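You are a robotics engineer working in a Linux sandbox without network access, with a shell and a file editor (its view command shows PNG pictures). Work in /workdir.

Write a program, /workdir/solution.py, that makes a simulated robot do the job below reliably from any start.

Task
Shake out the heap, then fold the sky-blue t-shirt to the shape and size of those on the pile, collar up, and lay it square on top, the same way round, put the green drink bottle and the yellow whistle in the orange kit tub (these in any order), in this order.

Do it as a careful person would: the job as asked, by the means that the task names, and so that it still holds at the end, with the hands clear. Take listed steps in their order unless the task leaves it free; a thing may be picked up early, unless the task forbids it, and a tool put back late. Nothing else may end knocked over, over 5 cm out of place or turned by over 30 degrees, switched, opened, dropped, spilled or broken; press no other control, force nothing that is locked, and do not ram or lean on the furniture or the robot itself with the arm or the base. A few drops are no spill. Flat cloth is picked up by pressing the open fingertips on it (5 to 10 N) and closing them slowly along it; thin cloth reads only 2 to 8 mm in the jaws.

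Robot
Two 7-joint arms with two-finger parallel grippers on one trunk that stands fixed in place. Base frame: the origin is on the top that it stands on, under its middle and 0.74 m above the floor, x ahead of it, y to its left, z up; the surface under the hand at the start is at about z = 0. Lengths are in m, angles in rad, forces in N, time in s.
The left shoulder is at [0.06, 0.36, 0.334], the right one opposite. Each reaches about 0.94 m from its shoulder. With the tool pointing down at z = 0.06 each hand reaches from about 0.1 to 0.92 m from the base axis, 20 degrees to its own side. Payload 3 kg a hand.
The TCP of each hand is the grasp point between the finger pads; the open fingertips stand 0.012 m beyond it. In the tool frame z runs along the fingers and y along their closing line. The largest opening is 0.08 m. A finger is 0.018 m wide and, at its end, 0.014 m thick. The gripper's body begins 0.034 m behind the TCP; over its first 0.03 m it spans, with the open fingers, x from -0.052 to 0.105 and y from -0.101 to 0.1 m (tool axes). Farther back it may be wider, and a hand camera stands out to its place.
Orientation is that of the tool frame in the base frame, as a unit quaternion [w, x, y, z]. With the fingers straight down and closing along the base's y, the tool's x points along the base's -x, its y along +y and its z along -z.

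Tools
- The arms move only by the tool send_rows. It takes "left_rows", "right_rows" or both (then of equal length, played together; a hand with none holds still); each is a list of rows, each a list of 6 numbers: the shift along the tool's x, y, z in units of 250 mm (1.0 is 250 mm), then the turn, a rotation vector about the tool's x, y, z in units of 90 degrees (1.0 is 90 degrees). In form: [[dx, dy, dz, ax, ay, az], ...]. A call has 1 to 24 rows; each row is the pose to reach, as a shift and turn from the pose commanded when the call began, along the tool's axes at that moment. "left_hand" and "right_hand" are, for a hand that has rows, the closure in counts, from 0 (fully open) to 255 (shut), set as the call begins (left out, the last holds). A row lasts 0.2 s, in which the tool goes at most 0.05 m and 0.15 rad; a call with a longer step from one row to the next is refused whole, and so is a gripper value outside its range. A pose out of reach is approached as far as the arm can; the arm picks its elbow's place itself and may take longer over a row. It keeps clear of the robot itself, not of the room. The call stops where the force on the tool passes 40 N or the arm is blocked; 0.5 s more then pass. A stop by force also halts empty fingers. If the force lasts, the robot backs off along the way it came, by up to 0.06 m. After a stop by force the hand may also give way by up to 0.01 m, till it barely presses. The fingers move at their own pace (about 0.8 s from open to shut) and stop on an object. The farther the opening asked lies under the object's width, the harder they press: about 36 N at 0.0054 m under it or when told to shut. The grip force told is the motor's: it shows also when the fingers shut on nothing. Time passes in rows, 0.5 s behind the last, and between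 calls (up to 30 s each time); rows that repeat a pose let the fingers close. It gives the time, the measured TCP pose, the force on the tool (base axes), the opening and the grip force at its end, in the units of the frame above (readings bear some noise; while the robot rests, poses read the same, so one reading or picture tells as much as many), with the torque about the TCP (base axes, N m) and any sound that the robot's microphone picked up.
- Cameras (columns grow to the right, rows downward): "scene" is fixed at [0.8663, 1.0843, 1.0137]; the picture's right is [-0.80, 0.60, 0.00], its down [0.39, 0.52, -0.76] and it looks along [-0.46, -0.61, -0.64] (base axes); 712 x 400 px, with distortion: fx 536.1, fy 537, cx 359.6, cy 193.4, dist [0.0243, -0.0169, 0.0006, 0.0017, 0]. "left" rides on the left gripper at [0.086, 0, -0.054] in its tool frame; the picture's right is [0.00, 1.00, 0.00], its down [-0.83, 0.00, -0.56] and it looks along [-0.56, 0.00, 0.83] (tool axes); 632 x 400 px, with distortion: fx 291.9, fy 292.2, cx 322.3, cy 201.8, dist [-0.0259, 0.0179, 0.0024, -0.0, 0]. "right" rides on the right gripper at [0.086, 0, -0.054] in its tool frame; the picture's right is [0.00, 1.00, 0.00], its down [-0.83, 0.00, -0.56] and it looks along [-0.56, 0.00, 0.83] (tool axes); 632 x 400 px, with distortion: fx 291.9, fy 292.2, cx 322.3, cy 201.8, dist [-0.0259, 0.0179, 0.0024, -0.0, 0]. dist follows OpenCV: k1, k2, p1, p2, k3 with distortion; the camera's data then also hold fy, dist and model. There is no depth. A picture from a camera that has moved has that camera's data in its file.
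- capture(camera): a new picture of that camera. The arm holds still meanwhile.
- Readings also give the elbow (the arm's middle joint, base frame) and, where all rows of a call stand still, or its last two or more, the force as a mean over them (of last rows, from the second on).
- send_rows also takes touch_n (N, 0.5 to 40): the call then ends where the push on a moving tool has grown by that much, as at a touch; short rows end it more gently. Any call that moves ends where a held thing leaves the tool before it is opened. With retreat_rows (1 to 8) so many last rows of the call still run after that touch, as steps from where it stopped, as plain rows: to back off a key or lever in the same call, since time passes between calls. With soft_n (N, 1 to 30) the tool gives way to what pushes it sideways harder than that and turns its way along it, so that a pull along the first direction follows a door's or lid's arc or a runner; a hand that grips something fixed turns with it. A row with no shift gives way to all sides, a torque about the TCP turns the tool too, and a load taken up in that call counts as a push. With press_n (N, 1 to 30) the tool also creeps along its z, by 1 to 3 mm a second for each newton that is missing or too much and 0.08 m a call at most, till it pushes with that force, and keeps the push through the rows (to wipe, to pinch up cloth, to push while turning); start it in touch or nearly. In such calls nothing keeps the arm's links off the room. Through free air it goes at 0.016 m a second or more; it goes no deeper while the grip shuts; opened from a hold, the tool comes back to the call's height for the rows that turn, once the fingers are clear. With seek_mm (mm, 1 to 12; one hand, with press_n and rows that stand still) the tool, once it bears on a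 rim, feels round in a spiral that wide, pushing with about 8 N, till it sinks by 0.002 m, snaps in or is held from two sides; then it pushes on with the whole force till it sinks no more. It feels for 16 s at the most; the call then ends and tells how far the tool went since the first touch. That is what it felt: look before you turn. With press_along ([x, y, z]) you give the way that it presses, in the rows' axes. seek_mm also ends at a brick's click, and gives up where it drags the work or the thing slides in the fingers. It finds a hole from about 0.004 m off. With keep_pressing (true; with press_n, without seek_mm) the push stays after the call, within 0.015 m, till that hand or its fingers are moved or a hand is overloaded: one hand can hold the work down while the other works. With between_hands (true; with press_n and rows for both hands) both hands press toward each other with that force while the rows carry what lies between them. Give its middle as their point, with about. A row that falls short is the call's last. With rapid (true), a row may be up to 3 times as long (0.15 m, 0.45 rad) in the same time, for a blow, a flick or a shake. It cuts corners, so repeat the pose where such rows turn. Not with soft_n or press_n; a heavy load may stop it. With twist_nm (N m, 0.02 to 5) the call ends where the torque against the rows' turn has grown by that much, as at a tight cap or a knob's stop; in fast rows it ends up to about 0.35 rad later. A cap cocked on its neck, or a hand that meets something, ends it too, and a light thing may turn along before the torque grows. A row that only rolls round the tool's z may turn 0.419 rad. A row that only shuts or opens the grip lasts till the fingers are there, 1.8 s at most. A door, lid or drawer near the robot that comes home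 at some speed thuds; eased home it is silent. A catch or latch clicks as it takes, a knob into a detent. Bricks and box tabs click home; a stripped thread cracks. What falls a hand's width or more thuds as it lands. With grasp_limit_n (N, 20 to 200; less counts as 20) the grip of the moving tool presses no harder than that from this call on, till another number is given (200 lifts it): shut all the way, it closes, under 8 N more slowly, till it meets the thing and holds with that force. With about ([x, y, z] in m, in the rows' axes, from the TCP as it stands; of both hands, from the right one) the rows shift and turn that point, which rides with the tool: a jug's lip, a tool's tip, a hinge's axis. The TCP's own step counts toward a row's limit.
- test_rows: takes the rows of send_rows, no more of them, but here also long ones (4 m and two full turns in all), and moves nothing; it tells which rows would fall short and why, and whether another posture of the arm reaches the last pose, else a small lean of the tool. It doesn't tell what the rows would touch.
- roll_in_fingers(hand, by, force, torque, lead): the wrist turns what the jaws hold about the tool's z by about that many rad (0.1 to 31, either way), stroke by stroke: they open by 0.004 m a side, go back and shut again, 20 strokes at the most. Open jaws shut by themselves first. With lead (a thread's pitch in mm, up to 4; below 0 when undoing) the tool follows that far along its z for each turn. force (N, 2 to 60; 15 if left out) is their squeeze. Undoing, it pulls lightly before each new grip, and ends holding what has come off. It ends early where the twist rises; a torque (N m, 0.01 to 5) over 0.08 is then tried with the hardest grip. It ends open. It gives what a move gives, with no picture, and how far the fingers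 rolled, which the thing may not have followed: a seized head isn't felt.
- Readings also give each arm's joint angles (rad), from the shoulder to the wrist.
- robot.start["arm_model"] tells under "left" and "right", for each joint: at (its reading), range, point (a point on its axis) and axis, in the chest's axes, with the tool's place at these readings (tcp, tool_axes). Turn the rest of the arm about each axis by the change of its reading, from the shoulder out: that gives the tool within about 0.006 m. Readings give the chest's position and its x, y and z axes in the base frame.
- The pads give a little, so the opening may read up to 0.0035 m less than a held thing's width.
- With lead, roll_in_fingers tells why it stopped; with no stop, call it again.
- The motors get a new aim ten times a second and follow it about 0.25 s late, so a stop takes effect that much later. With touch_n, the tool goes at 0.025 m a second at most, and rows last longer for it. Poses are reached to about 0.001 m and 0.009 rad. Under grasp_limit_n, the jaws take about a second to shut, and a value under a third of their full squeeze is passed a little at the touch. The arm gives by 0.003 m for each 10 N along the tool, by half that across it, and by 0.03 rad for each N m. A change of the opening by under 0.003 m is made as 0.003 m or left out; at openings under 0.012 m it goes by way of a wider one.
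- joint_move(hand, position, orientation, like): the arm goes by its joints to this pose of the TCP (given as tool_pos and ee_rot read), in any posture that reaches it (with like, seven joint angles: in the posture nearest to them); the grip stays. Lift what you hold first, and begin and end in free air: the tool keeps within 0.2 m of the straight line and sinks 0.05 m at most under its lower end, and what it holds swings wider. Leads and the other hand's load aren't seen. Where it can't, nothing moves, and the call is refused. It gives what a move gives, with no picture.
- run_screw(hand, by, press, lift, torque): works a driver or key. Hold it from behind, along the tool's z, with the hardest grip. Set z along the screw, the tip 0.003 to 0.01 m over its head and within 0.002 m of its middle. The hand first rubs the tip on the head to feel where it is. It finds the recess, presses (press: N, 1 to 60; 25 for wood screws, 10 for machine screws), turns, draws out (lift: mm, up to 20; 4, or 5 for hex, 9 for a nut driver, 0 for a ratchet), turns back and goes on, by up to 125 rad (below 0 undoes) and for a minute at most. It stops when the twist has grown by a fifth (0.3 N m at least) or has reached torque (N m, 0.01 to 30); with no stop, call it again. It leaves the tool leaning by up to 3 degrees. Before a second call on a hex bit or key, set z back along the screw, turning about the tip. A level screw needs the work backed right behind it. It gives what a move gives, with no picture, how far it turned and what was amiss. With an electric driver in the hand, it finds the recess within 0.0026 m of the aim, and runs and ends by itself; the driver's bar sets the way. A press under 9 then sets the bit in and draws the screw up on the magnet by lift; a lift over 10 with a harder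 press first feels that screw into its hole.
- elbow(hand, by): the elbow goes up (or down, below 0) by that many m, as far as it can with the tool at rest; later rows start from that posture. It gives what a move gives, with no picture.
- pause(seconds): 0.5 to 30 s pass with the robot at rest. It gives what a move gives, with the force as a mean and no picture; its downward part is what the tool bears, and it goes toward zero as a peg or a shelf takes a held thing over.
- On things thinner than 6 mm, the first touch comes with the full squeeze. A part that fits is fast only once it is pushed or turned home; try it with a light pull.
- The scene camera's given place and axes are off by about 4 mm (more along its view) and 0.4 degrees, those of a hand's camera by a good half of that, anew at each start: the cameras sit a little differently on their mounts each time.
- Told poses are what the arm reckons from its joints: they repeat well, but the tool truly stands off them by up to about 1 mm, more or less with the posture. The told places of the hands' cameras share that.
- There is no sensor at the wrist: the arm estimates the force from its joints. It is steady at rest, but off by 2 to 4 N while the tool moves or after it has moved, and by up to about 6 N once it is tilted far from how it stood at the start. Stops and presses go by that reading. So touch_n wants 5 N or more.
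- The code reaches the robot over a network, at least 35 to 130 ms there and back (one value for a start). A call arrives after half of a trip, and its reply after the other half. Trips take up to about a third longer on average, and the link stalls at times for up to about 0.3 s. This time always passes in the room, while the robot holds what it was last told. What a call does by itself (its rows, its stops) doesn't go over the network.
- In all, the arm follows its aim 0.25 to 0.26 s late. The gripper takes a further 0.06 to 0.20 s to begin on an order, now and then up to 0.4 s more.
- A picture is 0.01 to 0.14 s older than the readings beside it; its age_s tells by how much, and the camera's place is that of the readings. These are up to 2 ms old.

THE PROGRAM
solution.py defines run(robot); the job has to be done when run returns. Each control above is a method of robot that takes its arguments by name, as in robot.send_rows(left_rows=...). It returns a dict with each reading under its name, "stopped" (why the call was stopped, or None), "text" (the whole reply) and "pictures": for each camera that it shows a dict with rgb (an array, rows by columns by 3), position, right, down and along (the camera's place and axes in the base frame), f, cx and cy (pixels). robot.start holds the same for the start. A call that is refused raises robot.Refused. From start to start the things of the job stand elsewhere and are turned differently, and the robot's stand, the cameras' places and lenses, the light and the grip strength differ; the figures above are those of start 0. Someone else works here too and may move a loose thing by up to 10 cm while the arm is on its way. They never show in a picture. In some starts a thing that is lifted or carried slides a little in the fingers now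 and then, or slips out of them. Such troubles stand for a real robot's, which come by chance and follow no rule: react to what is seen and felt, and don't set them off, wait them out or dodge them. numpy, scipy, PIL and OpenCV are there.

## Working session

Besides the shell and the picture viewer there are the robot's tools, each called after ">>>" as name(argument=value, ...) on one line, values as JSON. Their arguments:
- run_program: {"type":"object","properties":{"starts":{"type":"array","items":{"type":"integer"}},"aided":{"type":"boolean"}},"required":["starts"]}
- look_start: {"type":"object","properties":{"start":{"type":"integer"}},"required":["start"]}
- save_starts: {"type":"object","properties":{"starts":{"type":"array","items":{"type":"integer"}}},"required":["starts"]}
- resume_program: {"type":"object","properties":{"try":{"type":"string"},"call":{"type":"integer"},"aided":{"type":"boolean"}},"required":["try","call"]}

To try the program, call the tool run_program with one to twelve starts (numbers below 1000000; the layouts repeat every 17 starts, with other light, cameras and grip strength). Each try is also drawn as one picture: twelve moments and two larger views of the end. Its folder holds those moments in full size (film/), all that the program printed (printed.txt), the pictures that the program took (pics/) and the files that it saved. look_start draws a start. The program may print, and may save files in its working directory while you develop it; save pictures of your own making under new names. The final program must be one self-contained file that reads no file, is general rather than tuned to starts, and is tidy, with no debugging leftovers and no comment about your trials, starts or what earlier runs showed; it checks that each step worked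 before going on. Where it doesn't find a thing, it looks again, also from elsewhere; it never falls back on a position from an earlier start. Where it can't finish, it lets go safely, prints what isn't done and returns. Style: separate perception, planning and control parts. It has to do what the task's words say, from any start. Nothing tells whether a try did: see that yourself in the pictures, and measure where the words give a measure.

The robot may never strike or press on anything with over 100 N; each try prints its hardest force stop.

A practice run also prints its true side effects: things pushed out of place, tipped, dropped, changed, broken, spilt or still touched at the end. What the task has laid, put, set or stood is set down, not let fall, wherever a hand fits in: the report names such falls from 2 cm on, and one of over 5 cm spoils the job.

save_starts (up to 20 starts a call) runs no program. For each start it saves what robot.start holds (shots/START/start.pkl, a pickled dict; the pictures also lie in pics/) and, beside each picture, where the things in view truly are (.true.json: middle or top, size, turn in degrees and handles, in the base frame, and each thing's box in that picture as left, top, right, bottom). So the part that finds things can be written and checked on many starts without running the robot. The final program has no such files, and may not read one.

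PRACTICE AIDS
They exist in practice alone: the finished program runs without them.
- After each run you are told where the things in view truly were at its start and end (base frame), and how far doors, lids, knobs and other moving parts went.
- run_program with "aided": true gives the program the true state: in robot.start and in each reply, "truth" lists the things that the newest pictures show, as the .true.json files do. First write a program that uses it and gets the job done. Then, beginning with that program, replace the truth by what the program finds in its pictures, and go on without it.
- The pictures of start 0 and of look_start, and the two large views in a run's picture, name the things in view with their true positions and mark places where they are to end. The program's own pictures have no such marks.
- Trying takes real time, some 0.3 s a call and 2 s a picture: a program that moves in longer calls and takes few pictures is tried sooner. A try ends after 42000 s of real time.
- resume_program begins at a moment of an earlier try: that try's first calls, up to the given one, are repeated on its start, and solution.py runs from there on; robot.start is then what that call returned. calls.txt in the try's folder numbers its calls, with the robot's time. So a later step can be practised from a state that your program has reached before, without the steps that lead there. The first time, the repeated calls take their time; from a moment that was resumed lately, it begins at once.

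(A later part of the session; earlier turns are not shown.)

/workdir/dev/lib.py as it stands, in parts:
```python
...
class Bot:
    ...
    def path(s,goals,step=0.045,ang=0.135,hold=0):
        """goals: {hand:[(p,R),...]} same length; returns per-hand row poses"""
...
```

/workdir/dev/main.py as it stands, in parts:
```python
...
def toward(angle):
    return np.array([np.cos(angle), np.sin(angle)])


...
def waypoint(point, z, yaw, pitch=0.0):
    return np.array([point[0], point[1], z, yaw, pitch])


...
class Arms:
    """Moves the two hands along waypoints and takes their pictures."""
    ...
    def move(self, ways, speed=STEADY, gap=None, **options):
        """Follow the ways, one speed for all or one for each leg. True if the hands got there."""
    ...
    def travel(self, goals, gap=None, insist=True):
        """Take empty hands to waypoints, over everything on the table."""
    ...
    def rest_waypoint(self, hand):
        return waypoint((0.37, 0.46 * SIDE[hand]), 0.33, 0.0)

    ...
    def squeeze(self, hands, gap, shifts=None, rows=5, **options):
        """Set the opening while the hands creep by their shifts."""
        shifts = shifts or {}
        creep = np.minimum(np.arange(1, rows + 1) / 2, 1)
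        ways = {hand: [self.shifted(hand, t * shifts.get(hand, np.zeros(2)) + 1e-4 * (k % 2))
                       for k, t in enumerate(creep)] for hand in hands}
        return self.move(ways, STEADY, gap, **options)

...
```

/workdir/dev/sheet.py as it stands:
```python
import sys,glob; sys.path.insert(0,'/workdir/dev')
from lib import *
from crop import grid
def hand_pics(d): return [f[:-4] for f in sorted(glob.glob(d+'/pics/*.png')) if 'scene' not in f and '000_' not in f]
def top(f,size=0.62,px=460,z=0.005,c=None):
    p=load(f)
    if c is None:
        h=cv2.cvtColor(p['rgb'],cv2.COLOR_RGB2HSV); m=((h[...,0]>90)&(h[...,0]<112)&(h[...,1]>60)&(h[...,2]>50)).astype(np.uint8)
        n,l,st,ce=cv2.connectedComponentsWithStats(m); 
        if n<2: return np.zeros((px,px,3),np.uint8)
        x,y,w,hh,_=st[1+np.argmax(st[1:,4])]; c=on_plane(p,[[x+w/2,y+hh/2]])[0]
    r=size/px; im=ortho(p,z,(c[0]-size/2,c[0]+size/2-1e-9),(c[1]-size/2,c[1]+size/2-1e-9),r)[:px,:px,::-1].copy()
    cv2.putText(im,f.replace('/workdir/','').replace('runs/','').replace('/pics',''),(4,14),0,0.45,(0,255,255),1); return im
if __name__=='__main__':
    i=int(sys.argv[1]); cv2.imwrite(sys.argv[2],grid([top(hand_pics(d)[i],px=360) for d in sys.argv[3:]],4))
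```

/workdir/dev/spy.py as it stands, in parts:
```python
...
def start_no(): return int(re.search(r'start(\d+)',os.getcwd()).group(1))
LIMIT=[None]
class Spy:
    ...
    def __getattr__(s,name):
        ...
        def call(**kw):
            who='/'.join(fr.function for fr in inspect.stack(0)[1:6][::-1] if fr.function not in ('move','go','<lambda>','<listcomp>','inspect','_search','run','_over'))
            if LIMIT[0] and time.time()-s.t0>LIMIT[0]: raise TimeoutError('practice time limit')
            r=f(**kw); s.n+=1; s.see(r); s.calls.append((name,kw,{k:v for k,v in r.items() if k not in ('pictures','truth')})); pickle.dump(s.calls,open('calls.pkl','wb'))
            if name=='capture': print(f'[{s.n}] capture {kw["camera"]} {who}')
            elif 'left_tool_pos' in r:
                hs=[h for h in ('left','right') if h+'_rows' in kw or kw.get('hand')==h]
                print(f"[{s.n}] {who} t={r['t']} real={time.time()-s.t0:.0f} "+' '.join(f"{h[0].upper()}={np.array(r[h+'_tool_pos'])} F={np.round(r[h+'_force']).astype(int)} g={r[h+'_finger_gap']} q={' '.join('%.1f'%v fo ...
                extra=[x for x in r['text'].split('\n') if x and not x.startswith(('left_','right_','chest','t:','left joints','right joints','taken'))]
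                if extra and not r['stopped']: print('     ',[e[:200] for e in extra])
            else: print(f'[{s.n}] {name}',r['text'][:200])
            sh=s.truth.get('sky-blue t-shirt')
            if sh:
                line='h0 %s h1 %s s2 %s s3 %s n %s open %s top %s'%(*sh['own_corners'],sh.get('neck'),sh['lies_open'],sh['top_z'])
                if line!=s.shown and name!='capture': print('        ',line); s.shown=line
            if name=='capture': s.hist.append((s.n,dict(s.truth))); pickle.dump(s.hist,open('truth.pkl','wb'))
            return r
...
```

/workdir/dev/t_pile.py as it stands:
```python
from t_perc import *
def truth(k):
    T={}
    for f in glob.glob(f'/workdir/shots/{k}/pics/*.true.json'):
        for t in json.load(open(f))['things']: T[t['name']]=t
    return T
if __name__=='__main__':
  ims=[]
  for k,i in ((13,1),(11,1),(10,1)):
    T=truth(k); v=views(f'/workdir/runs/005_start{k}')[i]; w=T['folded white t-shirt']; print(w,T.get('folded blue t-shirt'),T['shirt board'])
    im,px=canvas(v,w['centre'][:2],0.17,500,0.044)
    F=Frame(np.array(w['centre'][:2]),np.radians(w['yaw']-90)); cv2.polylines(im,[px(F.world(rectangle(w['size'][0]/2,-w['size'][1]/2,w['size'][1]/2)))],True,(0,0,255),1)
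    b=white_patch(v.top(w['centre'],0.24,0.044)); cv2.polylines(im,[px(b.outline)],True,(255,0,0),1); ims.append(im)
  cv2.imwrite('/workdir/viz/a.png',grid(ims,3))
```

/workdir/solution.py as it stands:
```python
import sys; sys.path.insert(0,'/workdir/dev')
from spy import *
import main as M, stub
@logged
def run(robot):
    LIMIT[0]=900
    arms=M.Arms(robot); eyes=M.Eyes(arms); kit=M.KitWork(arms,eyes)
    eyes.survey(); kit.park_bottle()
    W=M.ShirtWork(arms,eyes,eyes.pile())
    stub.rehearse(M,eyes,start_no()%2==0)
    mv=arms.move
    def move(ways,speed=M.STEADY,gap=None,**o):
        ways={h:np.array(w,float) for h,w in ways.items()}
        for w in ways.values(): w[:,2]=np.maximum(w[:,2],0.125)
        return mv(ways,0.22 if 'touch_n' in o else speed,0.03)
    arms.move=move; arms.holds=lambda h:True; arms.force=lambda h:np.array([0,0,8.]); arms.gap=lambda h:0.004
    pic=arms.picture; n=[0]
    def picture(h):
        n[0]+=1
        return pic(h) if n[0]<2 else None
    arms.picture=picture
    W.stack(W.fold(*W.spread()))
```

```bash
cd /workdir; grep -h 'STOP' runs/010_start*/log.txt | grep -v feel_down | cut -c1-260
```

```text
[30] spread/_shake_out/_hang_and_lay t=50.8 real=928 L=[ 0.668 -0.027  0.399] F=[-2  0 -1] g=0.0068 R=[ 0.249 -0.025  0.4  ] F=[4 1 1] g=0.0052 STOP=stopped in row 6 (right hand): the force on the tool changed by as much as was asked; the commanded pose now li
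[46] fold/_turn_over/g/pinch t=86.7 real=1688 L=[0.217 0.053 0.015] F=[0 1 1] g=0.0339 R=[ 0.391 -0.18   0.015] F=[-1 -1  5] g=0.0335 STOP=stopped in row 5 (left hand): the force on the tool passed its limit at 56 N (the readings are from after the stop); the 
[50] fold/_turn_over/g/pinch t=93.0 real=1780 L=[0.216 0.051 0.015] F=[0 0 3] g=0.0341 R=[ 0.393 -0.18   0.015] F=[0 0 5] g=0.0335 STOP=stopped in row 5 (left hand): the force on the tool passed its limit at 54 N (the readings are from after the stop); the com
[31] _drag/g/pinch/squeeze t=36.6 real=224 R=[ 0.346 -0.481  0.017] F=[0 1 4] g=0.0221 STOP=stopped in row 1 (right hand): the force on the tool passed its limit at 50 N (the readings are from after the stop); the commanded pose is now the measured one
[40] _shake_out/_hang_and_lay/g/pinch t=52.4 real=718 L=[0.322 0.116 0.019] F=[ 0 -1  5] g=0.0502 R=[ 0.381 -0.123  0.015] F=[0 0 2] g=0.0502 STOP=stopped in row 5 (right hand): the force on the tool passed its limit at 50 N (the readings are from after the st
[46] _shake_out/_hang_and_lay/g/pinch t=61.8 real=876 L=[0.318 0.106 0.018] F=[-1  0  6] g=0.0498 R=[ 0.383 -0.123  0.015] F=[2 0 2] g=0.0502 STOP=stopped in row 5 (left hand): the force on the tool passed its limit at 49 N (the readings are from after the sto
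[52] _shake_out/_hang_and_lay/g/pinch t=71.6 real=1040 L=[0.321 0.109 0.018] F=[ 2 -2  4] g=0.0495 R=[ 0.383 -0.122  0.015] F=[ 1 -1  0] g=0.0502 STOP=stopped in row 5 (left hand): the force on the tool passed its limit at 56 N (the readings are from after the
[59] _shake_out/_hang_and_lay/g/pinch t=81.2 real=1194 L=[0.323 0.11  0.017] F=[-2  0  8] g=0.0495 R=[ 0.382 -0.125  0.015] F=[1 0 2] g=0.0502 STOP=stopped in row 1 (left hand): the force on the tool passed its limit at 52 N (the readings are from after the st
[63] spread/_shake_out/_hang_and_lay t=89.0 real=1544 L=[0.271 0.07  0.398] F=[ 5 -3  0] g=0.0073 R=[0.665 0.004 0.399] F=[-3  1  0] g=0.004 STOP=stopped in row 4 (left hand): the force on the tool changed by as much as was asked; the commanded pose now lies o
[74] spread/_lay_by_hem/_hang_and_lay/set_down t=116.1 real=2121 L=[ 0.58  -0.01   0.212] F=[ 1 -1  0] g=0.0023 STOP=stopped in row 8 (right hand): the held thing left the tool; the commanded pose is now the measured one
[28] spread/_shake_out/_hang_and_lay t=43.1 real=601 L=[ 0.256 -0.016  0.4  ] F=[4 1 1] g=0.0045 R=[ 0.684 -0.015  0.4  ] F=[-3 -1  0] g=0.0051 STOP=stopped in row 7 (right hand): the force on the tool changed by as much as was asked; the commanded pose now li
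[36] _lay_by_hem/_hang_and_lay/g/pinch t=61.0 real=1014 L=[ 0.602 -0.04   0.015] F=[0 2 2] g=0.0339 R=[ 0.316 -0.022  0.014] F=[-2 -1  7] g=0.0342 STOP=stopped in row 1 (right hand): the force on the tool passed its limit at 52 N (the readings are from after t
[34] spread/_shake_out/_hang_and_lay t=50.9 real=828 L=[ 0.243 -0.113  0.403] F=[ 4  1 -1] g=0.0053 R=[ 0.674 -0.114  0.4  ] F=[-3  0 -1] g=0.0048 STOP=stopped in row 7 (left hand): the force on the tool changed by as much as was asked; the commanded pose now 
[36] spread/_shake_out/_hang_and_lay/set_down t=54.9 real=1039 L=[ 0.259 -0.117  0.152] F=[0 0 0] g=0.0049 STOP=stopped in row 9 (left hand): the force on the tool passed its limit at 44 N (the readings are from after the stop); the commanded pose is now the m
[44] _shake_out/_hang_and_lay/g/pinch t=68.0 real=1196 L=[ 0.247 -0.037  0.016] F=[-1  1  3] g=0.05 R=[ 0.341 -0.223  0.019] F=[0 0 5] g=0.05 STOP=stopped in row 5 (right hand): the force on the tool passed its limit at 50 N (the readings are from after the st
[54] spread/_shake_out/_hang_and_lay t=87.5 real=1741 L=[ 0.268 -0.114  0.399] F=[7 1 0] g=0.0065 R=[ 0.655 -0.114  0.398] F=[-7 -1  0] g=0.0073 STOP=stopped in row 4 (left hand): the force on the tool changed by as much as was asked; the commanded pose now li
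[82] spread/_shake_out/_hang_and_lay t=150.2 real=3116 L=[ 0.239 -0.115  0.399] F=[ 4  0 -2] g=0.0049 R=[ 0.682 -0.112  0.399] F=[-5  0  0] g=0.0087 STOP=stopped in row 10 (right hand): the force on the tool changed by as much as was asked; the commanded pose 
[117] spread/_shake_out/_hang_and_lay/set_down t=209.1 real=4082 L=[ 0.225 -0.114  0.1  ] F=[-1  1  0] g=0.0029 STOP=stopped in row 9 (right hand): the held thing left the tool; the commanded pose is now the measured one
[33] spread/_shake_out/_hang_and_lay t=49.2 real=815 L=[ 0.672 -0.035  0.402] F=[-4  0 -1] g=0.0051 R=[ 0.245 -0.035  0.399] F=[ 6 -2  2] g=0.0051 STOP=stopped in row 7 (left hand): the force on the tool changed by as much as was asked; the commanded pose now 
[81] _shake_out/_hang_and_lay/g/pinch t=144.0 real=2630 L=[0.325 0.207 0.014] F=[ 1 -1  3] g=0.0502 R=[ 0.313 -0.156  0.016] F=[ 0 -1  1] g=0.0497 STOP=stopped in row 5 (left hand): the force on the tool passed its limit at 71 N (the readings are from after th
[90] _hang_and_lay/g/pinch/squeeze t=156.4 real=2790 L=[0.318 0.207 0.012] F=[ 2 -1  1] g=0.0068 R=[ 0.31  -0.154  0.013] F=[ 0 -1  2] g=0.0042 STOP=stopped in row 1 (left hand): the force on the tool passed its limit at 93 N (the readings are from after the s
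[28] spread/_shake_out/_hang_and_lay t=47.4 real=820 L=[0.244 0.023 0.4  ] F=[5 2 1] g=0.0047 R=[0.675 0.025 0.399] F=[-4 -1  0] g=0.0052 STOP=stopped in row 8 (left hand): the force on the tool changed by as much as was asked; the commanded pose now lies on t
[43] _lay_by_hem/_hang_and_lay/g/pinch t=87.2 real=1629 L=[0.373 0.228 0.019] F=[0 2 1] g=0.0278 R=[0.196 0.033 0.015] F=[ 0 -1  4] g=0.0275 STOP=stopped in row 5 (right hand): the force on the tool passed its limit at 55 N (the readings are from after the sto
[50] _hang_and_lay/g/pinch/squeeze t=101.0 real=1799 L=[0.387 0.221 0.015] F=[-1  4  7] g=0.0038 R=[0.197 0.016 0.015] F=[0 0 3] g=0.0032 STOP=stopped in row 5 (left hand): the force on the tool passed its limit at 56 N (the readings are from after the stop); 
[65] _turn_over/g/pinch/squeeze t=136.5 real=2414 L=[0.36  0.243 0.015] F=[0 2 8] g=0.0034 R=[0.637 0.121 0.016] F=[0 0 2] g=0.0048 STOP=stopped in row 5 (left hand): the force on the tool passed its limit at 48 N (the readings are from after the stop); the co
[77] look/travel/_repose t=161.9 real=3043 L=[0.298 0.214 0.025] F=[0 0 2] g=0.0797 STOP=stopped (left hand): the force on the tool passed its limit at 51 N (the readings are from after the stop); the commanded pose is now the measured one joint_move
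[28] spread/_shake_out/_hang_and_lay t=42.4 real=697 L=[0.288 0.005 0.401] F=[ 4 -2  0] g=0.0048 R=[ 0.714 -0.072  0.4  ] F=[-6  2  2] g=0.0048 STOP=stopped in row 7 (left hand): the force on the tool changed by as much as was asked; the commanded pose now lie
[28] spread/_shake_out/_hang_and_lay t=42.9 real=575 L=[ 0.24  -0.059  0.401] F=[4 0 0] g=0.0048 R=[ 0.661 -0.132  0.402] F=[-4  0 -1] g=0.0048 STOP=stopped in row 8 (left hand): the force on the tool changed by as much as was asked; the commanded pose now lie
[44] fold/_turn_over/g/pinch t=80.6 real=1449 L=[ 0.192 -0.034  0.016] F=[0 0 2] g=0.0422 R=[ 0.391 -0.254  0.015] F=[-2  0  7] g=0.0414 STOP=stopped in row 1 (right hand): the force on the tool passed its limit at 50 N (the readings are from after the stop); 
[53] fold/_turn_over/g/pinch t=96.9 real=1786 L=[0.363 0.208 0.014] F=[-1  0  3] g=0.0422 R=[0.625 0.1   0.017] F=[-1  0  2] g=0.0422 STOP=stopped in row 5 (left hand): the force on the tool passed its limit at 58 N (the readings are from after the stop); the 
[58] fold/_turn_over/g/pinch t=105.6 real=1907 L=[0.365 0.208 0.015] F=[-1  1  3] g=0.0422 R=[0.626 0.098 0.017] F=[-1 -1  2] g=0.0422 STOP=stopped in row 1 (left hand): the force on the tool passed its limit at 59 N (the readings are from after the stop); the
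[59] fold/_turn_over/g/pinch t=106.2 real=1927 L=[0.365 0.208 0.015] F=[-1  1  4] g=0.0418 R=[0.626 0.098 0.017] F=[-1 -1  0] g=0.0422 STOP=stopped in row 1 (left hand): the force on the tool passed its limit at 48 N (the readings are from after the stop); the
[61] _turn_over/g/pinch/squeeze t=108.9 real=2007 L=[0.352 0.191 0.016] F=[0 1 4] g=0.0044 R=[0.613 0.082 0.017] F=[0 0 2] g=0.0048 STOP=stopped in row 5 (left hand): the force on the tool passed its limit at 53 N (the readings are from after the stop); the co
[33] spread/_shake_out/_hang_and_lay t=47.9 real=666 L=[0.675 0.102 0.396] F=[-4 -1  0] g=0.0046 R=[0.249 0.105 0.398] F=[ 4 -2  0] g=0.0043 STOP=stopped in row 7 (right hand): the force on the tool changed by as much as was asked; the commanded pose now lies 
[66] spread/_lay_by_hem/_hang_and_lay/set_down t=91.3 real=1369 L=[0.592 0.042 0.266] F=[ 1  1 -1] g=0.0033 STOP=stopped in row 8 (right hand): the held thing left the tool; the commanded pose is now the measured one
[75] spread/_shake_out/_hang_and_lay t=110.5 real=1879 L=[0.637 0.102 0.4  ] F=[-3  1  3] g=0.0069 R=[0.284 0.103 0.401] F=[ 4 -3  0] g=0.004 STOP=stopped in row 11 (right hand): the force on the tool changed by as much as was asked; the commanded pose now lie
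[96] spread/_shake_out/_hang_and_lay t=148.5 real=2585 L=[0.662 0.103 0.399] F=[-4  0  0] g=0.004 R=[0.258 0.103 0.402] F=[ 6 -3 -2] g=0.0066 STOP=stopped in row 11 (right hand): the force on the tool changed by as much as was asked; the commanded pose now lie
[118] spread/_shake_out/_hang_and_lay t=194.3 real=3527 L=[0.665 0.104 0.402] F=[-3 -1  1] g=0.0069 R=[0.253 0.103 0.398] F=[ 4 -1  1] g=0.0043 STOP=stopped in row 12 (right hand): the force on the tool changed by as much as was asked; the commanded pose now l
[131] _hang_and_lay/g/pinch/squeeze t=217.1 real=3798 L=[ 0.236 -0.085  0.013] F=[ 0 -1  2] g=0.0317 R=[ 0.66  -0.064  0.015] F=[-1  0  2] g=0.0178 STOP=stopped in row 1 (left hand): the force on the tool passed its limit at 49 N (the readings are from after t
[155] spread/_lay_by_hem/_hang_and_lay/set_down t=261.0 real=4333 L=[0.591 0.04  0.297] F=[2 1 0] g=0.003 STOP=stopped in row 7 (right hand): the held thing left the tool; the commanded pose is now the measured one
[171] spread/_shake_out/_hang_and_lay t=288.9 real=4678 L=[0.657 0.104 0.399] F=[-2  0  0] g=0.0076 R=[0.261 0.104 0.402] F=[ 3 -3  1] g=0.0033 STOP=stopped in row 16 (right hand): the force on the tool changed by as much as was asked; the commanded pose now l
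[28] spread/_shake_out/_hang_and_lay t=40.5 real=573 L=[0.25  0.026 0.402] F=[ 5  0 -1] g=0.0055 R=[0.674 0.026 0.4  ] F=[-7  0  1] g=0.0047 STOP=stopped in row 7 (left hand): the force on the tool changed by as much as was asked; the commanded pose now lies o
[35] _lay_by_hem/_hang_and_lay/g/pinch t=57.6 real=1022 L=[ 0.605 -0.007  0.015] F=[0 0 2] g=0.034 R=[0.323 0.018 0.016] F=[-2  0  2] g=0.034 STOP=stopped in row 5 (right hand): the force on the tool passed its limit at 68 N (the readings are from after the st
[30] spread/_shake_out/_hang_and_lay t=47.9 real=872 L=[0.676 0.112 0.397] F=[-6 -2 -2] g=0.0051 R=[0.242 0.115 0.402] F=[5 0 0] g=0.0051 STOP=stopped in row 8 (left hand): the force on the tool changed by as much as was asked; the commanded pose now lies on t
[60] spread/_lay_by_hem/_hang_and_lay/set_down t=117.0 real=2217 L=[0.669 0.043 0.132] F=[ 0 -1  1] g=0.0032 STOP=stopped in row 8 (right hand): the held thing left the tool; the commanded pose is now the measured one
[78] spread/_shake_out/_hang_and_lay t=163.9 real=3697 L=[0.669 0.115 0.4  ] F=[-5 -1  0] g=0.0072 R=[0.253 0.114 0.4  ] F=[ 4  0 -1] g=0.0036 STOP=stopped in row 18 (left hand): the force on the tool changed by as much as was asked; the commanded pose now lie
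[33] spread/_shake_out/_hang_and_lay t=43.7 real=626 L=[0.278 0.024 0.401] F=[ 4 -1 -3] g=0.0053 R=[ 0.702 -0.05   0.402] F=[-5  2  0] g=0.0048 STOP=stopped in row 7 (right hand): the force on the tool changed by as much as was asked; the commanded pose now li
[46] _lay_by_hem/_hang_and_lay/g/pinch t=74.5 real=1135 L=[ 0.614 -0.07   0.015] F=[-1  1  0] g=0.0337 R=[0.333 0.004 0.016] F=[0 1 0] g=0.0337 STOP=stopped in row 1 (right hand): the force on the tool passed its limit at 50 N (the readings are from after the 
[55] fold/_turn_over/g/pinch t=93.7 real=1492 L=[ 0.186 -0.01   0.015] F=[0 1 1] g=0.034 R=[ 0.379 -0.247  0.015] F=[-1  1  1] g=0.0343 STOP=stopped in row 5 (right hand): the force on the tool passed its limit at 78 N (the readings are from after the stop); t
```

```bash
cd /workdir; cat runs/010_start1/solution.py; cat dev/stub.py; cat dev/seq.py; cat dev/t_job.py
```

```text
import sys; sys.path.insert(0,'/workdir/dev')
from spy import *
import main as M
V={1:{},2:dict(PINCH_GAP=.025,CARRY_GAP=.03),3:dict(PINCH_GAP=.042,CARRY_GAP=.05),5:dict(SIDE_ARC=.6,CROSS_ARC=.92,CARRY_Z=.075),
   6:dict(COMB_GAP=.012,COMB_HEIGHT=.003),7:dict(CARRY_ACROSS=0.0),8:dict(CARRY_Z=.12,SIDE_ARC=.95),12:dict(CARRY_COMB=False,COMB_HEIGHT=.009),
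   13:dict(PINCH_OUTSIDE=.009),14:dict(LAY_SPEED=.2,FOLD_SPEED=.12,CARRY_SPEED=.08),16:dict(PINCH_OUTSIDE=-.004,PINCH_GAP=.028),10:{}}
@logged
def run(robot):
    LIMIT[0]=7200
    for k,v in V[start_no()].items(): setattr(M,k,v)
    M.SIZE_TOLERANCE=0.07; M.NUDGES=1
    arms=M.Arms(robot); eyes=M.Eyes(arms); kit=M.KitWork(arms,eyes)
    for n in ('item','pile'): tell(eyes,n)
    for n in ('plan_folding_site','plan_first_site','plan_halfway_site','find_hem','fit_flat_shirt','shows_print','side_points','bounding_box','farthest_corners'): tell(M,n)
    tell(arms,'pinch')
    eyes.survey(); kit.park_bottle()
    W=M.ShirtWork(arms,eyes,eyes.pile())
    try: W.stack(W.fold(*W.spread()))
    except (M.Trouble,M.Spoilt) as e: print('TROUBLE',e); arms.set_down(M.HANDS)
    arms.travel({hand: arms.rest_waypoint(hand) for hand in M.HANDS}, 0.08)
"""Synthetic shirt pictures, so that the job's motions can be rehearsed without cloth."""
import numpy as np, cv2
def poly_blob(M,poly,printed=False):
    class Top: pass
    t=Top(); t.cell=0.0015; t.corner=poly.mean(0)-0.42; n=560
    t.xy=t.corner+t.cell*np.moveaxis(np.indices((n,n)),0,-1); t.seen=np.ones((n,n),bool)
    m=np.zeros((n,n),np.uint8); cv2.fillPoly(m,[np.int32((poly-t.corner)/t.cell)[:,::-1]],1)
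    mm=m.copy()
    if printed: mm[265:295,265:295]=0
    t.mask=lambda k:mm>0
    return M.Blob(t,m>0)
def rehearse(M,eyes,front_up,real_shirt=None):
    """replaces eyes.shirt by a sequence of ideal states"""
    st={'poly':None,'print':False,'n':0}; real=real_shirt or eyes.shirt
    def shirt(near=None,height=0.62,z=0.003):
        if st['poly'] is None: return real(near,height,z)
        eyes.arms.look(near,height); return poly_blob(M,st['poly'],st['print'])
    eyes.shirt=shirt
    lay=M.plan_lay
    def plan_lay(points,site,left,apart,start,end,hang):
        print('  lay at',site.origin.round(2),round(np.degrees(site.angle)),'left',left,flush=True)
        if hang==M.SLEEVE_HANG:
            h=np.array([[.1625,0],[.155,.25],[.24,.31]]); st['poly']=site.world(np.vstack([h,h[::-1]*[-1,1]])); st['print']=front_up
        else: st['poly']=site.world(M.SHIRT_OUTLINE); st['print']=False; st['site']=site
        return lay(points,site,left,apart,start,end,hang)
    M.plan_lay=plan_lay
    drag=M.plan_heap_drag
    def plan_heap_drag(table,corners):
        hand,way=drag(table,corners); print('  drag',hand,way[0].round(2),way[-1].round(2),flush=True)
        F=M.Frame(way[-1,:2],M.bearing(way[-4,:2]-way[-1,:2])); st['poly']=F.world([[0,-0.03],[.1,.15],[.1,.25],[0,.42],[-.1,.25],[-.1,.15]])
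        return hand,way
    M.plan_heap_drag=plan_heap_drag
    sf=M.plan_side_fold
    def plan_side_fold(table,frame,side,edges,crease):
        P=frame.local(st['poly']); P[:,0]=side*np.minimum(side*P[:,0],0.095); st['poly']=frame.world(P); return sf(table,frame,side,edges,crease)
    M.plan_side_fold=plan_side_fold
    cf=M.plan_cross_fold
    def plan_cross_fold(frame,edges,crease):
        st['poly']=frame.world(M.rectangle(0.095,crease-0.222,crease+0.008)); return cf(frame,edges,crease)
    M.plan_cross_fold=plan_cross_fold
    tw=M.plan_tow
    def plan_tow(hand,start,end,lever):
        st['poly']=M.Frame(end.world([0.014,-0.005]),end.angle+0.03).world(M.rectangle(0.095,-.115,.115)); r=tw(hand,start,end,lever)
        print('  tow',hand,r[0][0].round(2),r[0][15].round(2),r[0][-1].round(2),'angle err',round(np.degrees(M.wrap(r[1][-1]-end.angle)),1),flush=True); return r
    M.plan_tow=plan_tow
"""One row of top views for each run: every picture after the pile was found."""
import sys,glob,re; sys.path.insert(0,'/workdir/dev')
from sheet import *
def shirt_pics(d):
    caps=[l for l in open(d+'/log.txt') if re.match(r'\[\d+\] capture',l)]
    return [f for f,l in zip(hand_pics(d),caps) if 'shirt' in l.split()[-1]]
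if __name__=='__main__':
    n=int(sys.argv[2]); px=1560//n; rows=[]
    for d in sys.argv[3:]:
        ims=[top(f,px=px) for f in shirt_pics(d)[1:n+1]]
        rows+=ims+[np.zeros((px,px,3),np.uint8)]*(n-len(ims))
    cv2.imwrite(sys.argv[1],grid(rows,n))
import sys,importlib,time,glob; sys.path.insert(0,'/workdir/dev')
import numpy as np
from mock import Mock
from t_perc import views
from t_pile import truth
import main as M, stub
from scipy import ndimage
for k in map(int,sys.argv[1:]):
  for front in (k%2==1,):
    importlib.reload(M); t0=time.time(); R=Mock(k); V=views(f'/workdir/runs/005_start{k}')[:2]
    rep=R.reply
    def reply():
        r=rep(); r['left_force']=r['right_force']=[0,0,8]; return r
    R.reply=reply
    arms=M.Arms(R); arms.picture=lambda h:None; eyes=M.Eyes(arms); T0=M.TableMap(V)
    g=ndimage.binary_dilation(T0.of('green'),iterations=9)&~T0.of('orange','wood','yellow')
    class M2(M.TableMap):
        def of(s,*n):
            s.kind[g]=2; return M.TableMap.of(s,*n)
    eyes.table=M2(V)
    w=truth(k).get('folded white t-shirt'); c=eyes.table.spot('white',0.008)
    pile=M.Box(M.Frame(c if k!=15 else np.array([0.1,0.57]),np.pi if k in (0,15) else 0.05),np.array([0.189,0.229]))
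    def heap(near,h,z):
        s=eyes.table.spot('shirt',0.008); eyes.arms.look(s,h); return max([M.find_shirt(v,s) for v in V if M.find_shirt(v,s)],key=lambda b:b.area)
    print('start',k,'front',front); stub.rehearse(M,eyes,front,heap)
    W=M.ShirtWork(arms,eyes,pile)
    try: W.do()
    except M.Trouble as e: print('TROUBLE',e)
    print('  calls',R.n,'t %.0f'%R.t,'cpu %.0f'%(time.time()-t0),'bad',len(R.bad),[b for i,b in enumerate(R.bad) if i==0 or R.bad[i-1][0]!=b[0]])
```

```bash
cd /workdir; cat > solution.py <<'EOF'
import sys; sys.path.insert(0,'/workdir/dev')
from spy import *
import main as M
@logged
def run(robot):
    LIMIT[0]=600
    arms=M.Arms(robot); h='right'
    place={1:(0.30,-0.18),2:(0.27,-0.05),3:(0.25,0.08),5:(0.30,-0.18)}[start_no()]
    yaw={1:0.3,2:1.2,3:0.3,5:1.7}[start_no()]
    W=lambda z:M.waypoint(place,z,yaw)
    def rep(tag):
        r=arms.reading; print('##',tag,'z %.4f'%r[h+'_tool_pos'][2],'F',r[h+'_force'],'gap',r[h+'_finger_gap'],(r['stopped'] or '')[:90])
    arms.travel({h:W(0.13),'left':arms.rest_waypoint('left')},0.034)
    arms.move({h:[W(0.05),W(0.017)]},[0.22,0.08]); rep('above')
    for v in (0.005,0.01,0.02,0.04):
        arms.move({h:[W(0.0105)]},v); rep('down %.3f'%v)
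        arms.move({h:[W(0.017)]})
    for z in (0.0125,0.0115,0.0105,0.0095):
        for sh in (0,0.017):
            arms.move({h:[W(0.015)]},gap=0.034); arms.squeeze([h],0.034,rows=2)
            arms.move({h:[W(z)]},0.006); rep('at %.4f'%z)
            arms.squeeze([h],0.0,{h:sh*M.toward(yaw+np.pi/2)}); rep(' close shift %.3f'%sh)
    arms.move({h:[W(0.016)]},gap=0.034); arms.squeeze([h],0.034,rows=2)
    for n in (3,6):
        arms.move({h:[W(0.016)+[1e-4*(k%2),0,0,0,0] for k in range(5)]},press_n=n); rep('press %d'%n)
        arms.move({h:[W(0.016)]})
    arms.move({h:[W(0.13)]})
EOF
cat runs/010_start3/calls.txt | sed -n 25,40p | cut -c1-250
```

```text
25 35.2 s send_rows
26 38.5 s send_rows
27 40.8 s send_rows
28 42.9 s send_rows
29 47.7 s send_rows
30 49.6 s send_rows
31 51.2 s send_rows
32 55.8 s send_rows
33 55.9 s capture
34 58.9 s send_rows
35 60.5 s send_rows
36 62.5 s send_rows
37 66.2 s send_rows
38 70.6 s send_rows
39 72.1 s send_rows
40 75.7 s send_rows
```

>>> run_program(starts=[1,2,3,5])

```text
start 1: the program ran to its end; ended at 57 s after 49 calls; force stops 10, the hardest at 68 N; side effects: none; picture: runs/012_start1/film.png
truly, at the start (base frame, m): sky-blue t-shirt middle [0.513, 0.064, 0.032], its own corners (two of the hem, then the upper outer ends) [[0.434, 0.06, 0.001], [0.506, 0.069, 0.001], [0.562, -0.034, 0.001], [0.458, 0.141, 0.001]], the middle of its top edge [0.597, 0.042, 0.005], 20% lying open; green drink bottle middle [0.471, 0.221, 0.027], turned -172.0 degrees; tub top [0.563, 0.415, 0.012], turned 94.0 degrees; yellow whistle middle [0.443, 0.469, 0.018], turned 155.0 degrees; orange kit tub middle [0.563, 0.415, 0.033], turned 94.0 degrees; football kit board middle [0.52, 0.412, 0.004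], turned 94.0 degrees
truly, at the end (base frame, m): sky-blue t-shirt middle [0.513, 0.064, 0.032], its own corners (two of the hem, then the upper outer ends) [[0.434, 0.06, 0.001], [0.506, 0.069, 0.001], [0.562, -0.034, 0.001], [0.458, 0.141, 0.001]], the middle of its top edge [0.597, 0.042, 0.005], 20% lying open; green drink bottle middle [0.471, 0.221, 0.027], turned -172.0 degrees; tub top [0.563, 0.415, 0.012], turned 94.0 degrees; yellow whistle middle [0.443, 0.469, 0.018], turned 155.0 degrees; folded white t-shirt middle [0.568, -0.31, 0.039], turned 102.0 degrees; folded blue t-shirt middle [0.569, -0.319, 0.018], turned 100.0 degrees; shirt board middle [0.572, -0.312, 0.004], turned 101.0 degrees; football kit board middle [0.52, 0.412, 0.004], turned 94.0 degrees; orange kit tub middle [0.563, 0.415, 0.033], turned 94.0 degrees
ok

start 2: the program ran to its end; ended at 56 s after 49 calls; force stops 4, the hardest at 66 N; side effects: none; picture: runs/012_start2/film.png
truly, at the start (base frame, m): sky-blue t-shirt middle [0.513, -0.086, 0.032], its own corners (two of the hem, then the upper outer ends) [[0.434, -0.09, 0.001], [0.506, -0.081, 0.001], [0.562, -0.184, 0.001], [0.458, -0.009, 0.001]], the middle of its top edge [0.597, -0.108, 0.005], 20% lying open; green drink bottle middle [0.466, 0.195, 0.078], turned 94.0 degrees; tub top [0.579, 0.254, 0.012], turned 94.0 degrees; yellow whistle middle [0.428, 0.3, 0.019], turned 99.0 degrees; orange kit tub middle [0.579, 0.254, 0.033], turned 94.0 degrees; football kit board middle [0.537, 0.251, 0.004], turned 94.0 degrees
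truly, at the end (base frame, m): sky-blue t-shirt middle [0.513, -0.086, 0.032], its own corners (two of the hem, then the upper outer ends) [[0.434, -0.09, 0.001], [0.506, -0.081, 0.001], [0.562, -0.184, 0.001], [0.458, -0.009, 0.001]], the middle of its top edge [0.597, -0.108, 0.005], 20% lying open; green drink bottle middle [0.466, 0.195, 0.078], turned 94.0 degrees; tub top [0.579, 0.254, 0.012], turned 94.0 degrees; yellow whistle middle [0.428, 0.3, 0.019], turned 99.0 degrees; football kit board middle [0.537, 0.251, 0.004], turned 94.0 degrees; orange kit tub middle [0.579, 0.254, 0.033], turned 94.0 degrees
ok

start 3: the program ran to its end; ended at 54 s after 49 calls; force stops 5, the hardest at 54 N; side effects: none; picture: runs/012_start3/film.png
truly, at the start (base frame, m): sky-blue t-shirt middle [0.507, -0.054, 0.032], its own corners (two of the hem, then the upper outer ends) [[0.586, -0.05, 0.001], [0.514, -0.059, 0.001], [0.458, 0.044, 0.001], [0.562, -0.131, 0.001]], the middle of its top edge [0.423, -0.032, 0.005], 21% lying open; green drink bottle middle [0.449, 0.261, 0.078], turned 91.0 degrees; tub top [0.565, 0.314, 0.012], turned 91.0 degrees; yellow whistle middle [0.44, 0.371, 0.018], turned -141.0 degrees; orange kit tub middle [0.565, 0.314, 0.033], turned 91.0 degrees; football kit board middle [0.522, 0.313, 0.004], turned 91.0 degrees
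truly, at the end (base frame, m): sky-blue t-shirt middle [0.507, -0.054, 0.032], its own corners (two of the hem, then the upper outer ends) [[0.586, -0.05, 0.001], [0.514, -0.059, 0.001], [0.458, 0.044, 0.001], [0.562, -0.131, 0.001]], the middle of its top edge [0.423, -0.032, 0.005], 21% lying open; green drink bottle middle [0.449, 0.261, 0.078], turned 91.0 degrees; tub top [0.565, 0.314, 0.012], turned 91.0 degrees; yellow whistle middle [0.44, 0.371, 0.018], turned -141.0 degrees; football kit board middle [0.522, 0.313, 0.004], turned 91.0 degrees; orange kit tub middle [0.565, 0.314, 0.033], turned 91.0 degrees
ok

start 5: the program ran to its end; ended at 56 s after 49 calls; force stops 7, the hardest at 98 N; side effects: none; picture: runs/012_start5/film.png
truly, at the start (base frame, m): sky-blue t-shirt middle [0.507, -0.004, 0.032], its own corners (two of the hem, then the upper outer ends) [[0.586, 0.0, 0.001], [0.514, -0.009, 0.001], [0.458, 0.094, 0.001], [0.562, -0.081, 0.001]], the middle of its top edge [0.423, 0.018, 0.005], 21% lying open; green drink bottle middle [0.451, 0.321, 0.078], turned 89.0 degrees; tub top [0.57, 0.369, 0.012], turned 89.0 degrees; yellow whistle middle [0.457, 0.42, 0.018], turned 70.0 degrees; orange kit tub middle [0.57, 0.369, 0.033], turned 89.0 degrees; football kit board middle [0.527, 0.37, 0.004], turned 89.0 degrees
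truly, at the end (base frame, m): sky-blue t-shirt middle [0.507, -0.004, 0.032], its own corners (two of the hem, then the upper outer ends) [[0.586, 0.0, 0.001], [0.514, -0.009, 0.001], [0.458, 0.094, 0.001], [0.562, -0.081, 0.001]], the middle of its top edge [0.423, 0.018, 0.005], 21% lying open; green drink bottle middle [0.451, 0.321, 0.078], turned 89.0 degrees; tub top [0.57, 0.369, 0.012], turned 89.0 degrees; yellow whistle middle [0.457, 0.42, 0.018], turned 70.0 degrees; folded white t-shirt middle [0.549, -0.357, 0.039], turned 84.0 degrees; folded blue t-shirt middle [0.55, -0.355, 0.018], turned 81.0 degrees; shirt board middle [0.551, -0.36, 0.004], turned 83.0 degrees; football kit board middle [0.527, 0.37, 0.004], turned 89.0 degrees; orange kit tub middle [0.57, 0.369, 0.033], turned 89.0 degrees
ok
```

```bash
cd /workdir; for k in 1 2 3 5; do echo start $k; grep '##' runs/012_start$k/log.txt | sed 's/stopped in //; s/(right hand): the force on the tool passed its limit//; s/(the.*//' | cut -c1-130; done
```

```text
start 1
## above z 0.0169 F [0.6, 1.0, 2.2] gap 0.0341 
## down 0.005 z 0.0124 F [-3.4, 0.4, 9.1] gap 0.0341 
## down 0.010 z 0.0123 F [-1.0, 1.3, 7.4] gap 0.0341 
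## down 0.020 z 0.0122 F [0.5, -0.7, 5.0] gap 0.0341 row 2  at 49 N 
## down 0.040 z 0.0129 F [1.0, 1.0, 2.0] gap 0.0341 row 1  at 53 N 
## at 0.0125 z 0.0124 F [-0.1, 0.4, 2.2] gap 0.0341 
##  close shift 0.000 z 0.0123 F [-0.1, 0.4, 2.1] gap 0.0 
## at 0.0125 z 0.0122 F [0.1, -0.3, 4.2] gap 0.0341 
##  close shift 0.017 z 0.0124 F [-0.7, 2.3, -0.3] gap 0.0335 row 3  at 62 N 
## at 0.0115 z 0.0123 F [-3.3, -2.5, 12.1] gap 0.0337 
##  close shift 0.000 z 0.0125 F [0.5, 0.5, 1.6] gap 0.0215 row 1  at 50 N 
## at 0.0115 z 0.0122 F [-1.5, -1.5, 4.9] gap 0.0335 row 3  at 40 N 
##  close shift 0.017 z 0.0126 F [-0.2, 1.0, 0.5] gap 0.0 row 4  at 40 N 
## at 0.0105 z 0.0124 F [-1.7, -0.9, 10.5] gap 0.0339 
##  close shift 0.000 z 0.0124 F [2.3, 1.3, 2.0] gap 0.0056 row 1  at 68 N 
## at 0.0105 z 0.0126 F [0.4, -0.8, 2.3] gap 0.0335 row 4  at 40 N 
##  close shift 0.017 z 0.0127 F [-0.1, 0.8, 0.8] gap 0.0 
## at 0.0095 z 0.0124 F [-1.5, 0.1, 0.7] gap 0.0341 row 5  at 40 N 
##  close shift 0.000 z 0.0124 F [0.0, 1.4, 0.4] gap 0.0 
## at 0.0095 z 0.0126 F [0.6, 2.3, 1.1] gap 0.0341 row 4  at 40 N 
##  close shift 0.017 z 0.0124 F [0.5, 0.2, 1.8] gap 0.0 
## press 3 z 0.0149 F [-0.1, 0.2, 2.7] gap 0.0341 
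## press 6 z 0.0129 F [-0.7, 0.2, 1.1] gap 0.0341 
start 2
## above z 0.0170 F [0.6, 2.2, 2.0] gap 0.0339 
## down 0.005 z 0.0122 F [-1.8, 0.4, 8.1] gap 0.0337 
## down 0.010 z 0.0121 F [-0.9, 1.5, 5.4] gap 0.0337 
## down 0.020 z 0.0123 F [-0.3, 0.0, 6.7] gap 0.0337 
## down 0.040 z 0.0122 F [-1.1, 2.1, 1.2] gap 0.0337 row 1  at 43 N 
## at 0.0125 z 0.0124 F [0.3, 0.0, -0.8] gap 0.0339 
##  close shift 0.000 z 0.0123 F [0.3, 0.0, -0.7] gap 0.0 
## at 0.0125 z 0.0124 F [0.1, 1.3, 0.6] gap 0.0341 
##  close shift 0.017 z 0.0125 F [1.6, 0.4, 0.6] gap 0.0 
## at 0.0115 z 0.0122 F [0.4, 1.9, 3.6] gap 0.0341 
##  close shift 0.000 z 0.0122 F [-1.8, -0.3, 4.2] gap 0.0 
## at 0.0115 z 0.0122 F [-2.0, 0.3, 4.4] gap 0.0341 
##  close shift 0.017 z 0.0122 F [-0.8, 0.1, 4.2] gap 0.0 
## at 0.0105 z 0.0123 F [0.9, 0.1, 6.5] gap 0.0341 
##  close shift 0.000 z 0.0131 F [-0.9, -1.2, 4.7] gap 0.0147 row 1  at 62 N 
## at 0.0105 z 0.0124 F [0.5, -0.4, 7.9] gap 0.0339 
##  close shift 0.017 z 0.0125 F [0.4, 2.5, 1.7] gap 0.0279 row 2  at 66 N 
## at 0.0095 z 0.0123 F [-0.5, -0.5, 10.5] gap 0.0339 
##  close shift 0.000 z 0.0125 F [0.1, 1.6, 1.5] gap 0.015 row 1  at 45 N 
## at 0.0095 z 0.0122 F [-0.9, -1.0, 11.2] gap 0.0339 
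##  close shift 0.017 z 0.0122 F [-3.1, -1.1, 9.0] gap 0.0 
## press 3 z 0.0149 F [-0.5, 2.5, 2.9] gap 0.0341 
## press 6 z 0.0125 F [-1.0, 1.9, 3.3] gap 0.0339 
start 3
## above z 0.0176 F [-0.3, -0.5, -0.3] gap 0.034 
## down 0.005 z 0.0129 F [-1.0, -2.5, 6.0] gap 0.034 
## down 0.010 z 0.0128 F [-0.6, -1.4, 3.9] gap 0.034 
## down 0.020 z 0.0128 F [-1.4, -3.1, 8.2] gap 0.0344 
## down 0.040 z 0.0127 F [-0.8, -1.8, 5.1] gap 0.0344 
## at 0.0125 z 0.0131 F [0.2, -0.1, 0.9] gap 0.034 
##  close shift 0.000 z 0.0131 F [0.3, -0.1, 1.0] gap 0.0 
## at 0.0125 z 0.0132 F [-1.0, -1.1, -0.1] gap 0.034 
##  close shift 0.017 z 0.0132 F [0.4, -1.3, -0.4] gap 0.0 
## at 0.0115 z 0.0129 F [0.2, 0.3, 2.5] gap 0.034 
##  close shift 0.000 z 0.0130 F [0.5, 0.3, 0.3] gap 0.0 row 1  at 40 N 
## at 0.0115 z 0.0129 F [-0.4, -1.1, 3.8] gap 0.034 
##  close shift 0.017 z 0.0137 F [0.9, 0.3, 0.0] gap 0.0207 row 3  at 42 N 
## at 0.0105 z 0.0129 F [-0.9, -2.2, 8.1] gap 0.0337 
##  close shift 0.000 z 0.0129 F [-0.4, -3.0, 9.7] gap 0.0 
## at 0.0105 z 0.0127 F [-0.8, -3.1, 9.3] gap 0.034 
##  close shift 0.017 z 0.0131 F [0.9, -0.4, 0.0] gap 0.0129 row 2  at 40 N 
## at 0.0095 z 0.0129 F [-1.2, -2.8, 8.8] gap 0.0337 
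##  close shift 0.000 z 0.0127 F [0.3, -0.4, -0.1] gap 0.0074 row 1  at 40 N 
## at 0.0095 z 0.0130 F [-3.4, -1.4, 8.2] gap 0.034 
##  close shift 0.017 z 0.0130 F [0.3, -0.4, 0.1] gap 0.0104 row 3  at 54 N 
## press 3 z 0.0134 F [0.4, -0.5, 1.0] gap 0.0337 
## press 6 z 0.0128 F [-0.7, -1.1, 6.8] gap 0.0337 
start 5
## above z 0.0169 F [-0.4, -0.7, -0.2] gap 0.0337 
## down 0.005 z 0.0123 F [-1.5, -2.0, 8.3] gap 0.0337 
## down 0.010 z 0.0125 F [-1.0, -1.2, 7.9] gap 0.0337 
## down 0.020 z 0.0124 F [-0.3, -1.5, 1.5] gap 0.0337 row 2  at 50 N 
## down 0.040 z 0.0130 F [0.2, -1.4, 1.6] gap 0.0337 row 1  at 67 N 
## at 0.0125 z 0.0126 F [-0.2, 0.3, 2.6] gap 0.0337 
##  close shift 0.000 z 0.0125 F [-2.5, -2.1, -2.0] gap 0.0162 row 1  at 50 N 
## at 0.0125 z 0.0123 F [-0.2, -1.5, 0.9] gap 0.034 
##  close shift 0.017 z 0.0128 F [0.2, -0.9, -1.3] gap 0.0 
## at 0.0115 z 0.0123 F [-0.3, 0.1, 3.5] gap 0.034 
##  close shift 0.000 z 0.0130 F [1.3, -0.9, 0.4] gap 0.0165 row 1  at 46 N 
## at 0.0115 z 0.0123 F [-0.6, -1.1, 3.8] gap 0.0333 
##  close shift 0.017 z 0.0125 F [2.1, -2.7, 7.2] gap 0.0 
## at 0.0105 z 0.0122 F [-3.1, -1.6, 6.2] gap 0.0337 
##  close shift 0.000 z 0.0122 F [-7.0, -1.7, 7.1] gap 0.0168 row 1  at 77 N 
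## at 0.0105 z 0.0122 F [-1.5, -2.7, 7.7] gap 0.0343 
##  close shift 0.017 z 0.0125 F [1.7, -2.8, 6.3] gap 0.0 
## at 0.0095 z 0.0124 F [-1.0, -0.7, 10.1] gap 0.034 
##  close shift 0.000 z 0.0127 F [-1.0, -2.3, 0.9] gap 0.031 row 1  at 98 N 
## at 0.0095 z 0.0123 F [-0.6, -2.0, 9.6] gap 0.034 
##  close shift 0.017 z 0.0123 F [6.5, -2.7, 9.0] gap 0.0 
## press 3 z 0.0128 F [0.5, -2.2, -0.1] gap 0.034 
## press 6 z 0.0124 F [-1.4, 0.4, 0.8] gap 0.034 row 4  at 43 N 
```

```bash
cd /workdir; python3 - <<'EOF'
import re,glob,numpy as np
rows=[]
for f in sorted(glob.glob('runs/010_start*/log.txt')):
    L=[l for l in open(f) if l.startswith('[')]
    for a,b in zip(L,L[1:]):
        if a.split()[1].endswith('/pinch') and b.split()[1].endswith('pinch/squeeze') and 'STOP' not in a:
            kind=a.split()[1].split('/')[0]
            for (h,p,F,g),(h2,p2,F2,g2) in zip(re.findall(r'([LR])=\[([^\]]*)\] F=\[([^\]]*)\] g=(\S+)',a),re.findall(r'([LR])=\[([^\]]*)\] F=\[([^\]]*)\] g=(\S+)',b)):
                p=np.array(p.split(),float); F=np.array(F.split(),float); r=np.hypot(p[0]-.06,p[1]-(.36 if h=='L' else -.36))
                rows.append((kind,h,r,p[2],F[2],float(g2),np.array(p2.split(),float)[2],np.array(F2.split(),float)[2]))
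import collections
for kind in sorted({r[0] for r in rows}):
    print(kind)
    print('  '+'; '.join('%s r%.2f z%.0f F%.0f g%.1f'%(r[1],r[2],r[3]*1e3,r[4],r[5]*1e3) for r in sorted(rows,key=lambda r:r[2]) if r[0]==kind))
EOF
```

```text
_lay_by_hem
  L r0.34 z15 F6 g3.8; L r0.36 z14 F7 g5.1; R r0.41 z15 F13 g3.2; R r0.42 z15 F8 g2.7; R r0.44 z14 F8 g2.6; R r0.45 z15 F6 g4.3; L r0.45 z14 F9 g4.9; R r0.45 z15 F14 g2.5; R r0.46 z15 F4 g2.6; R r0.46 z15 F9 g3.5; L r0.46 z15 F12 g2.8; L r0.47 z15 F5 g3.3; R r0.52 z15 F8 g4.3; R r0.52 z15 F5 g4.3; R r0.52 z15 F8 g2.7; L r0.55 z13 F7 g3.2; L r0.59 z15 F6 g5.0; R r0.60 z15 F6 g3.8; L r0.60 z15 F9 g4.0; R r0.61 z15 F9 g4.4; L r0.61 z15 F6 g3.6; L r0.62 z14 F5 g2.7; L r0.66 z14 F8 g2.7; R r0.66 z14 F11 g3.2; L r0.67 z15 F9 g5.1; R r0.69 z15 F8 g4.6; L r0.70 z14 F4 g3.1; L r0.71 z15 F7 g3.1
_nudge
  R r0.32 z60 F0 g0.0; R r0.39 z61 F2 g3.5; R r0.40 z69 F14 g5.2; R r0.46 z66 F6 g3.5; R r0.57 z67 F5 g4.8
_shake_out
  L r0.30 z12 F14 g6.8; R r0.31 z18 F12 g9.2; R r0.31 z18 F5 g22.1; R r0.32 z12 F7 g4.2; L r0.36 z18 F6 g7.9; R r0.40 z14 F8 g4.0; L r0.44 z16 F9 g6.6; L r0.46 z17 F10 g6.4; L r0.46 z16 F8 g6.4; L r0.46 z17 F9 g7.5; R r0.46 z16 F9 g4.0; R r0.47 z16 F9 g5.0; L r0.47 z17 F11 g6.2; L r0.47 z17 F8 g6.6; L r0.48 z12 F9 g31.7; L r0.48 z15 F6 g7.3; L r0.48 z12 F7 g4.3; L r0.48 z14 F8 g5.1; L r0.49 z14 F7 g5.0; R r0.50 z18 F13 g3.6; L r0.51 z16 F8 g6.0; L r0.51 z16 F8 g5.4; L r0.52 z19 F10 g8.5; L r0.52 z15 F8 g4.8; L r0.52 z12 F8 g3.2; L r0.52 z17 F10 g5.7; L r0.52 z15 F6 g4.8; R r0.53 z14 F10 g4.8; R r0.54 z16 F9 g8.3; R r0.54 z14 F5 g5.1; R r0.54 z14 F8 g4.8; L r0.55 z12 F5 g3.1; L r0.55 z17 F8 g5.1; R r0.55 z19 F13 g4.2; L r0.55 z17 F12 g4.8; R r0.55 z17 F8 g5.2; R r0.55 z15 F7 g4.8; R r0.56 z16 F13 g6.2; L r0.56 z15 F10 g6.6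; R r0.56 z15 F5 g4.8; R r0.56 z15 F8 g5.0; R r0.56 z14 F8 g4.6; R r0.57 z16 F12 g4.6; L r0.59 z14 F11 g6.6; R r0.60 z15 F12 g5.3; R r0.60 z14 F6 g4.0; R r0.61 z15 F7 g5.2; R r0.61 z14 F7 g5.5; R r0.61 z15 F10 g6.6; R r0.62 z18 F11 g4.9; L r0.62 z16 F9 g7.3; L r0.62 z15 F8 g6.4; L r0.64 z14 F5 g6.2; L r0.64 z23 F11 g7.3; L r0.65 z15 F9 g3.7; R r0.65 z17 F10 g7.6; R r0.66 z15 F6 g8.7; R r0.66 z16 F7 g4.6; L r0.67 z16 F9 g7.9; R r0.67 z15 F9 g17.8; R r0.69 z16 F8 g7.1; R r0.70 z15 F6 g5.2; L r0.70 z19 F13 g6.5; R r0.72 z15 F6 g4.0
fold
  R r0.31 z15 F10 g0.0; L r0.31 z14 F9 g2.5; R r0.31 z15 F8 g1.1; L r0.33 z15 F5 g3.4; L r0.34 z14 F6 g2.4; R r0.34 z15 F6 g4.4; L r0.34 z15 F7 g4.4; R r0.35 z16 F4 g2.6; R r0.36 z15 F10 g3.5; L r0.36 z15 F11 g2.6; R r0.37 z16 F7 g2.6; L r0.39 z15 F9 g3.6; L r0.42 z15 F9 g3.3; L r0.45 z14 F8 g2.5; R r0.46 z14 F8 g4.5; R r0.46 z17 F6 g4.4; R r0.47 z21 F11 g4.1; L r0.47 z15 F7 g1.8; R r0.47 z17 F5 g2.2; L r0.47 z14 F8 g0.0; R r0.49 z18 F9 g3.7; L r0.52 z15 F8 g2.7; R r0.58 z18 F6 g3.9; R r0.60 z15 F7 g3.0; L r0.69 z18 F5 g2.8; L r0.69 z15 F8 g5.1; L r0.69 z17 F5 g4.4; L r0.71 z16 F7 g2.2; L r0.71 z18 F5 g4.1; R r0.72 z15 F7 g5.7; R r0.73 z17 F3 g4.8; R r0.74 z14 F6 g1.9; R r0.76 z15 F8 g4.8; L r0.76 z17 F6 g5.7
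stack
  R r0.36 z20 F10 g6.3; R r0.39 z20 F12 g7.8; R r0.39 z20 F9 g7.0; R r0.40 z20 F12 g6.3; R r0.41 z20 F12 g6.6
```

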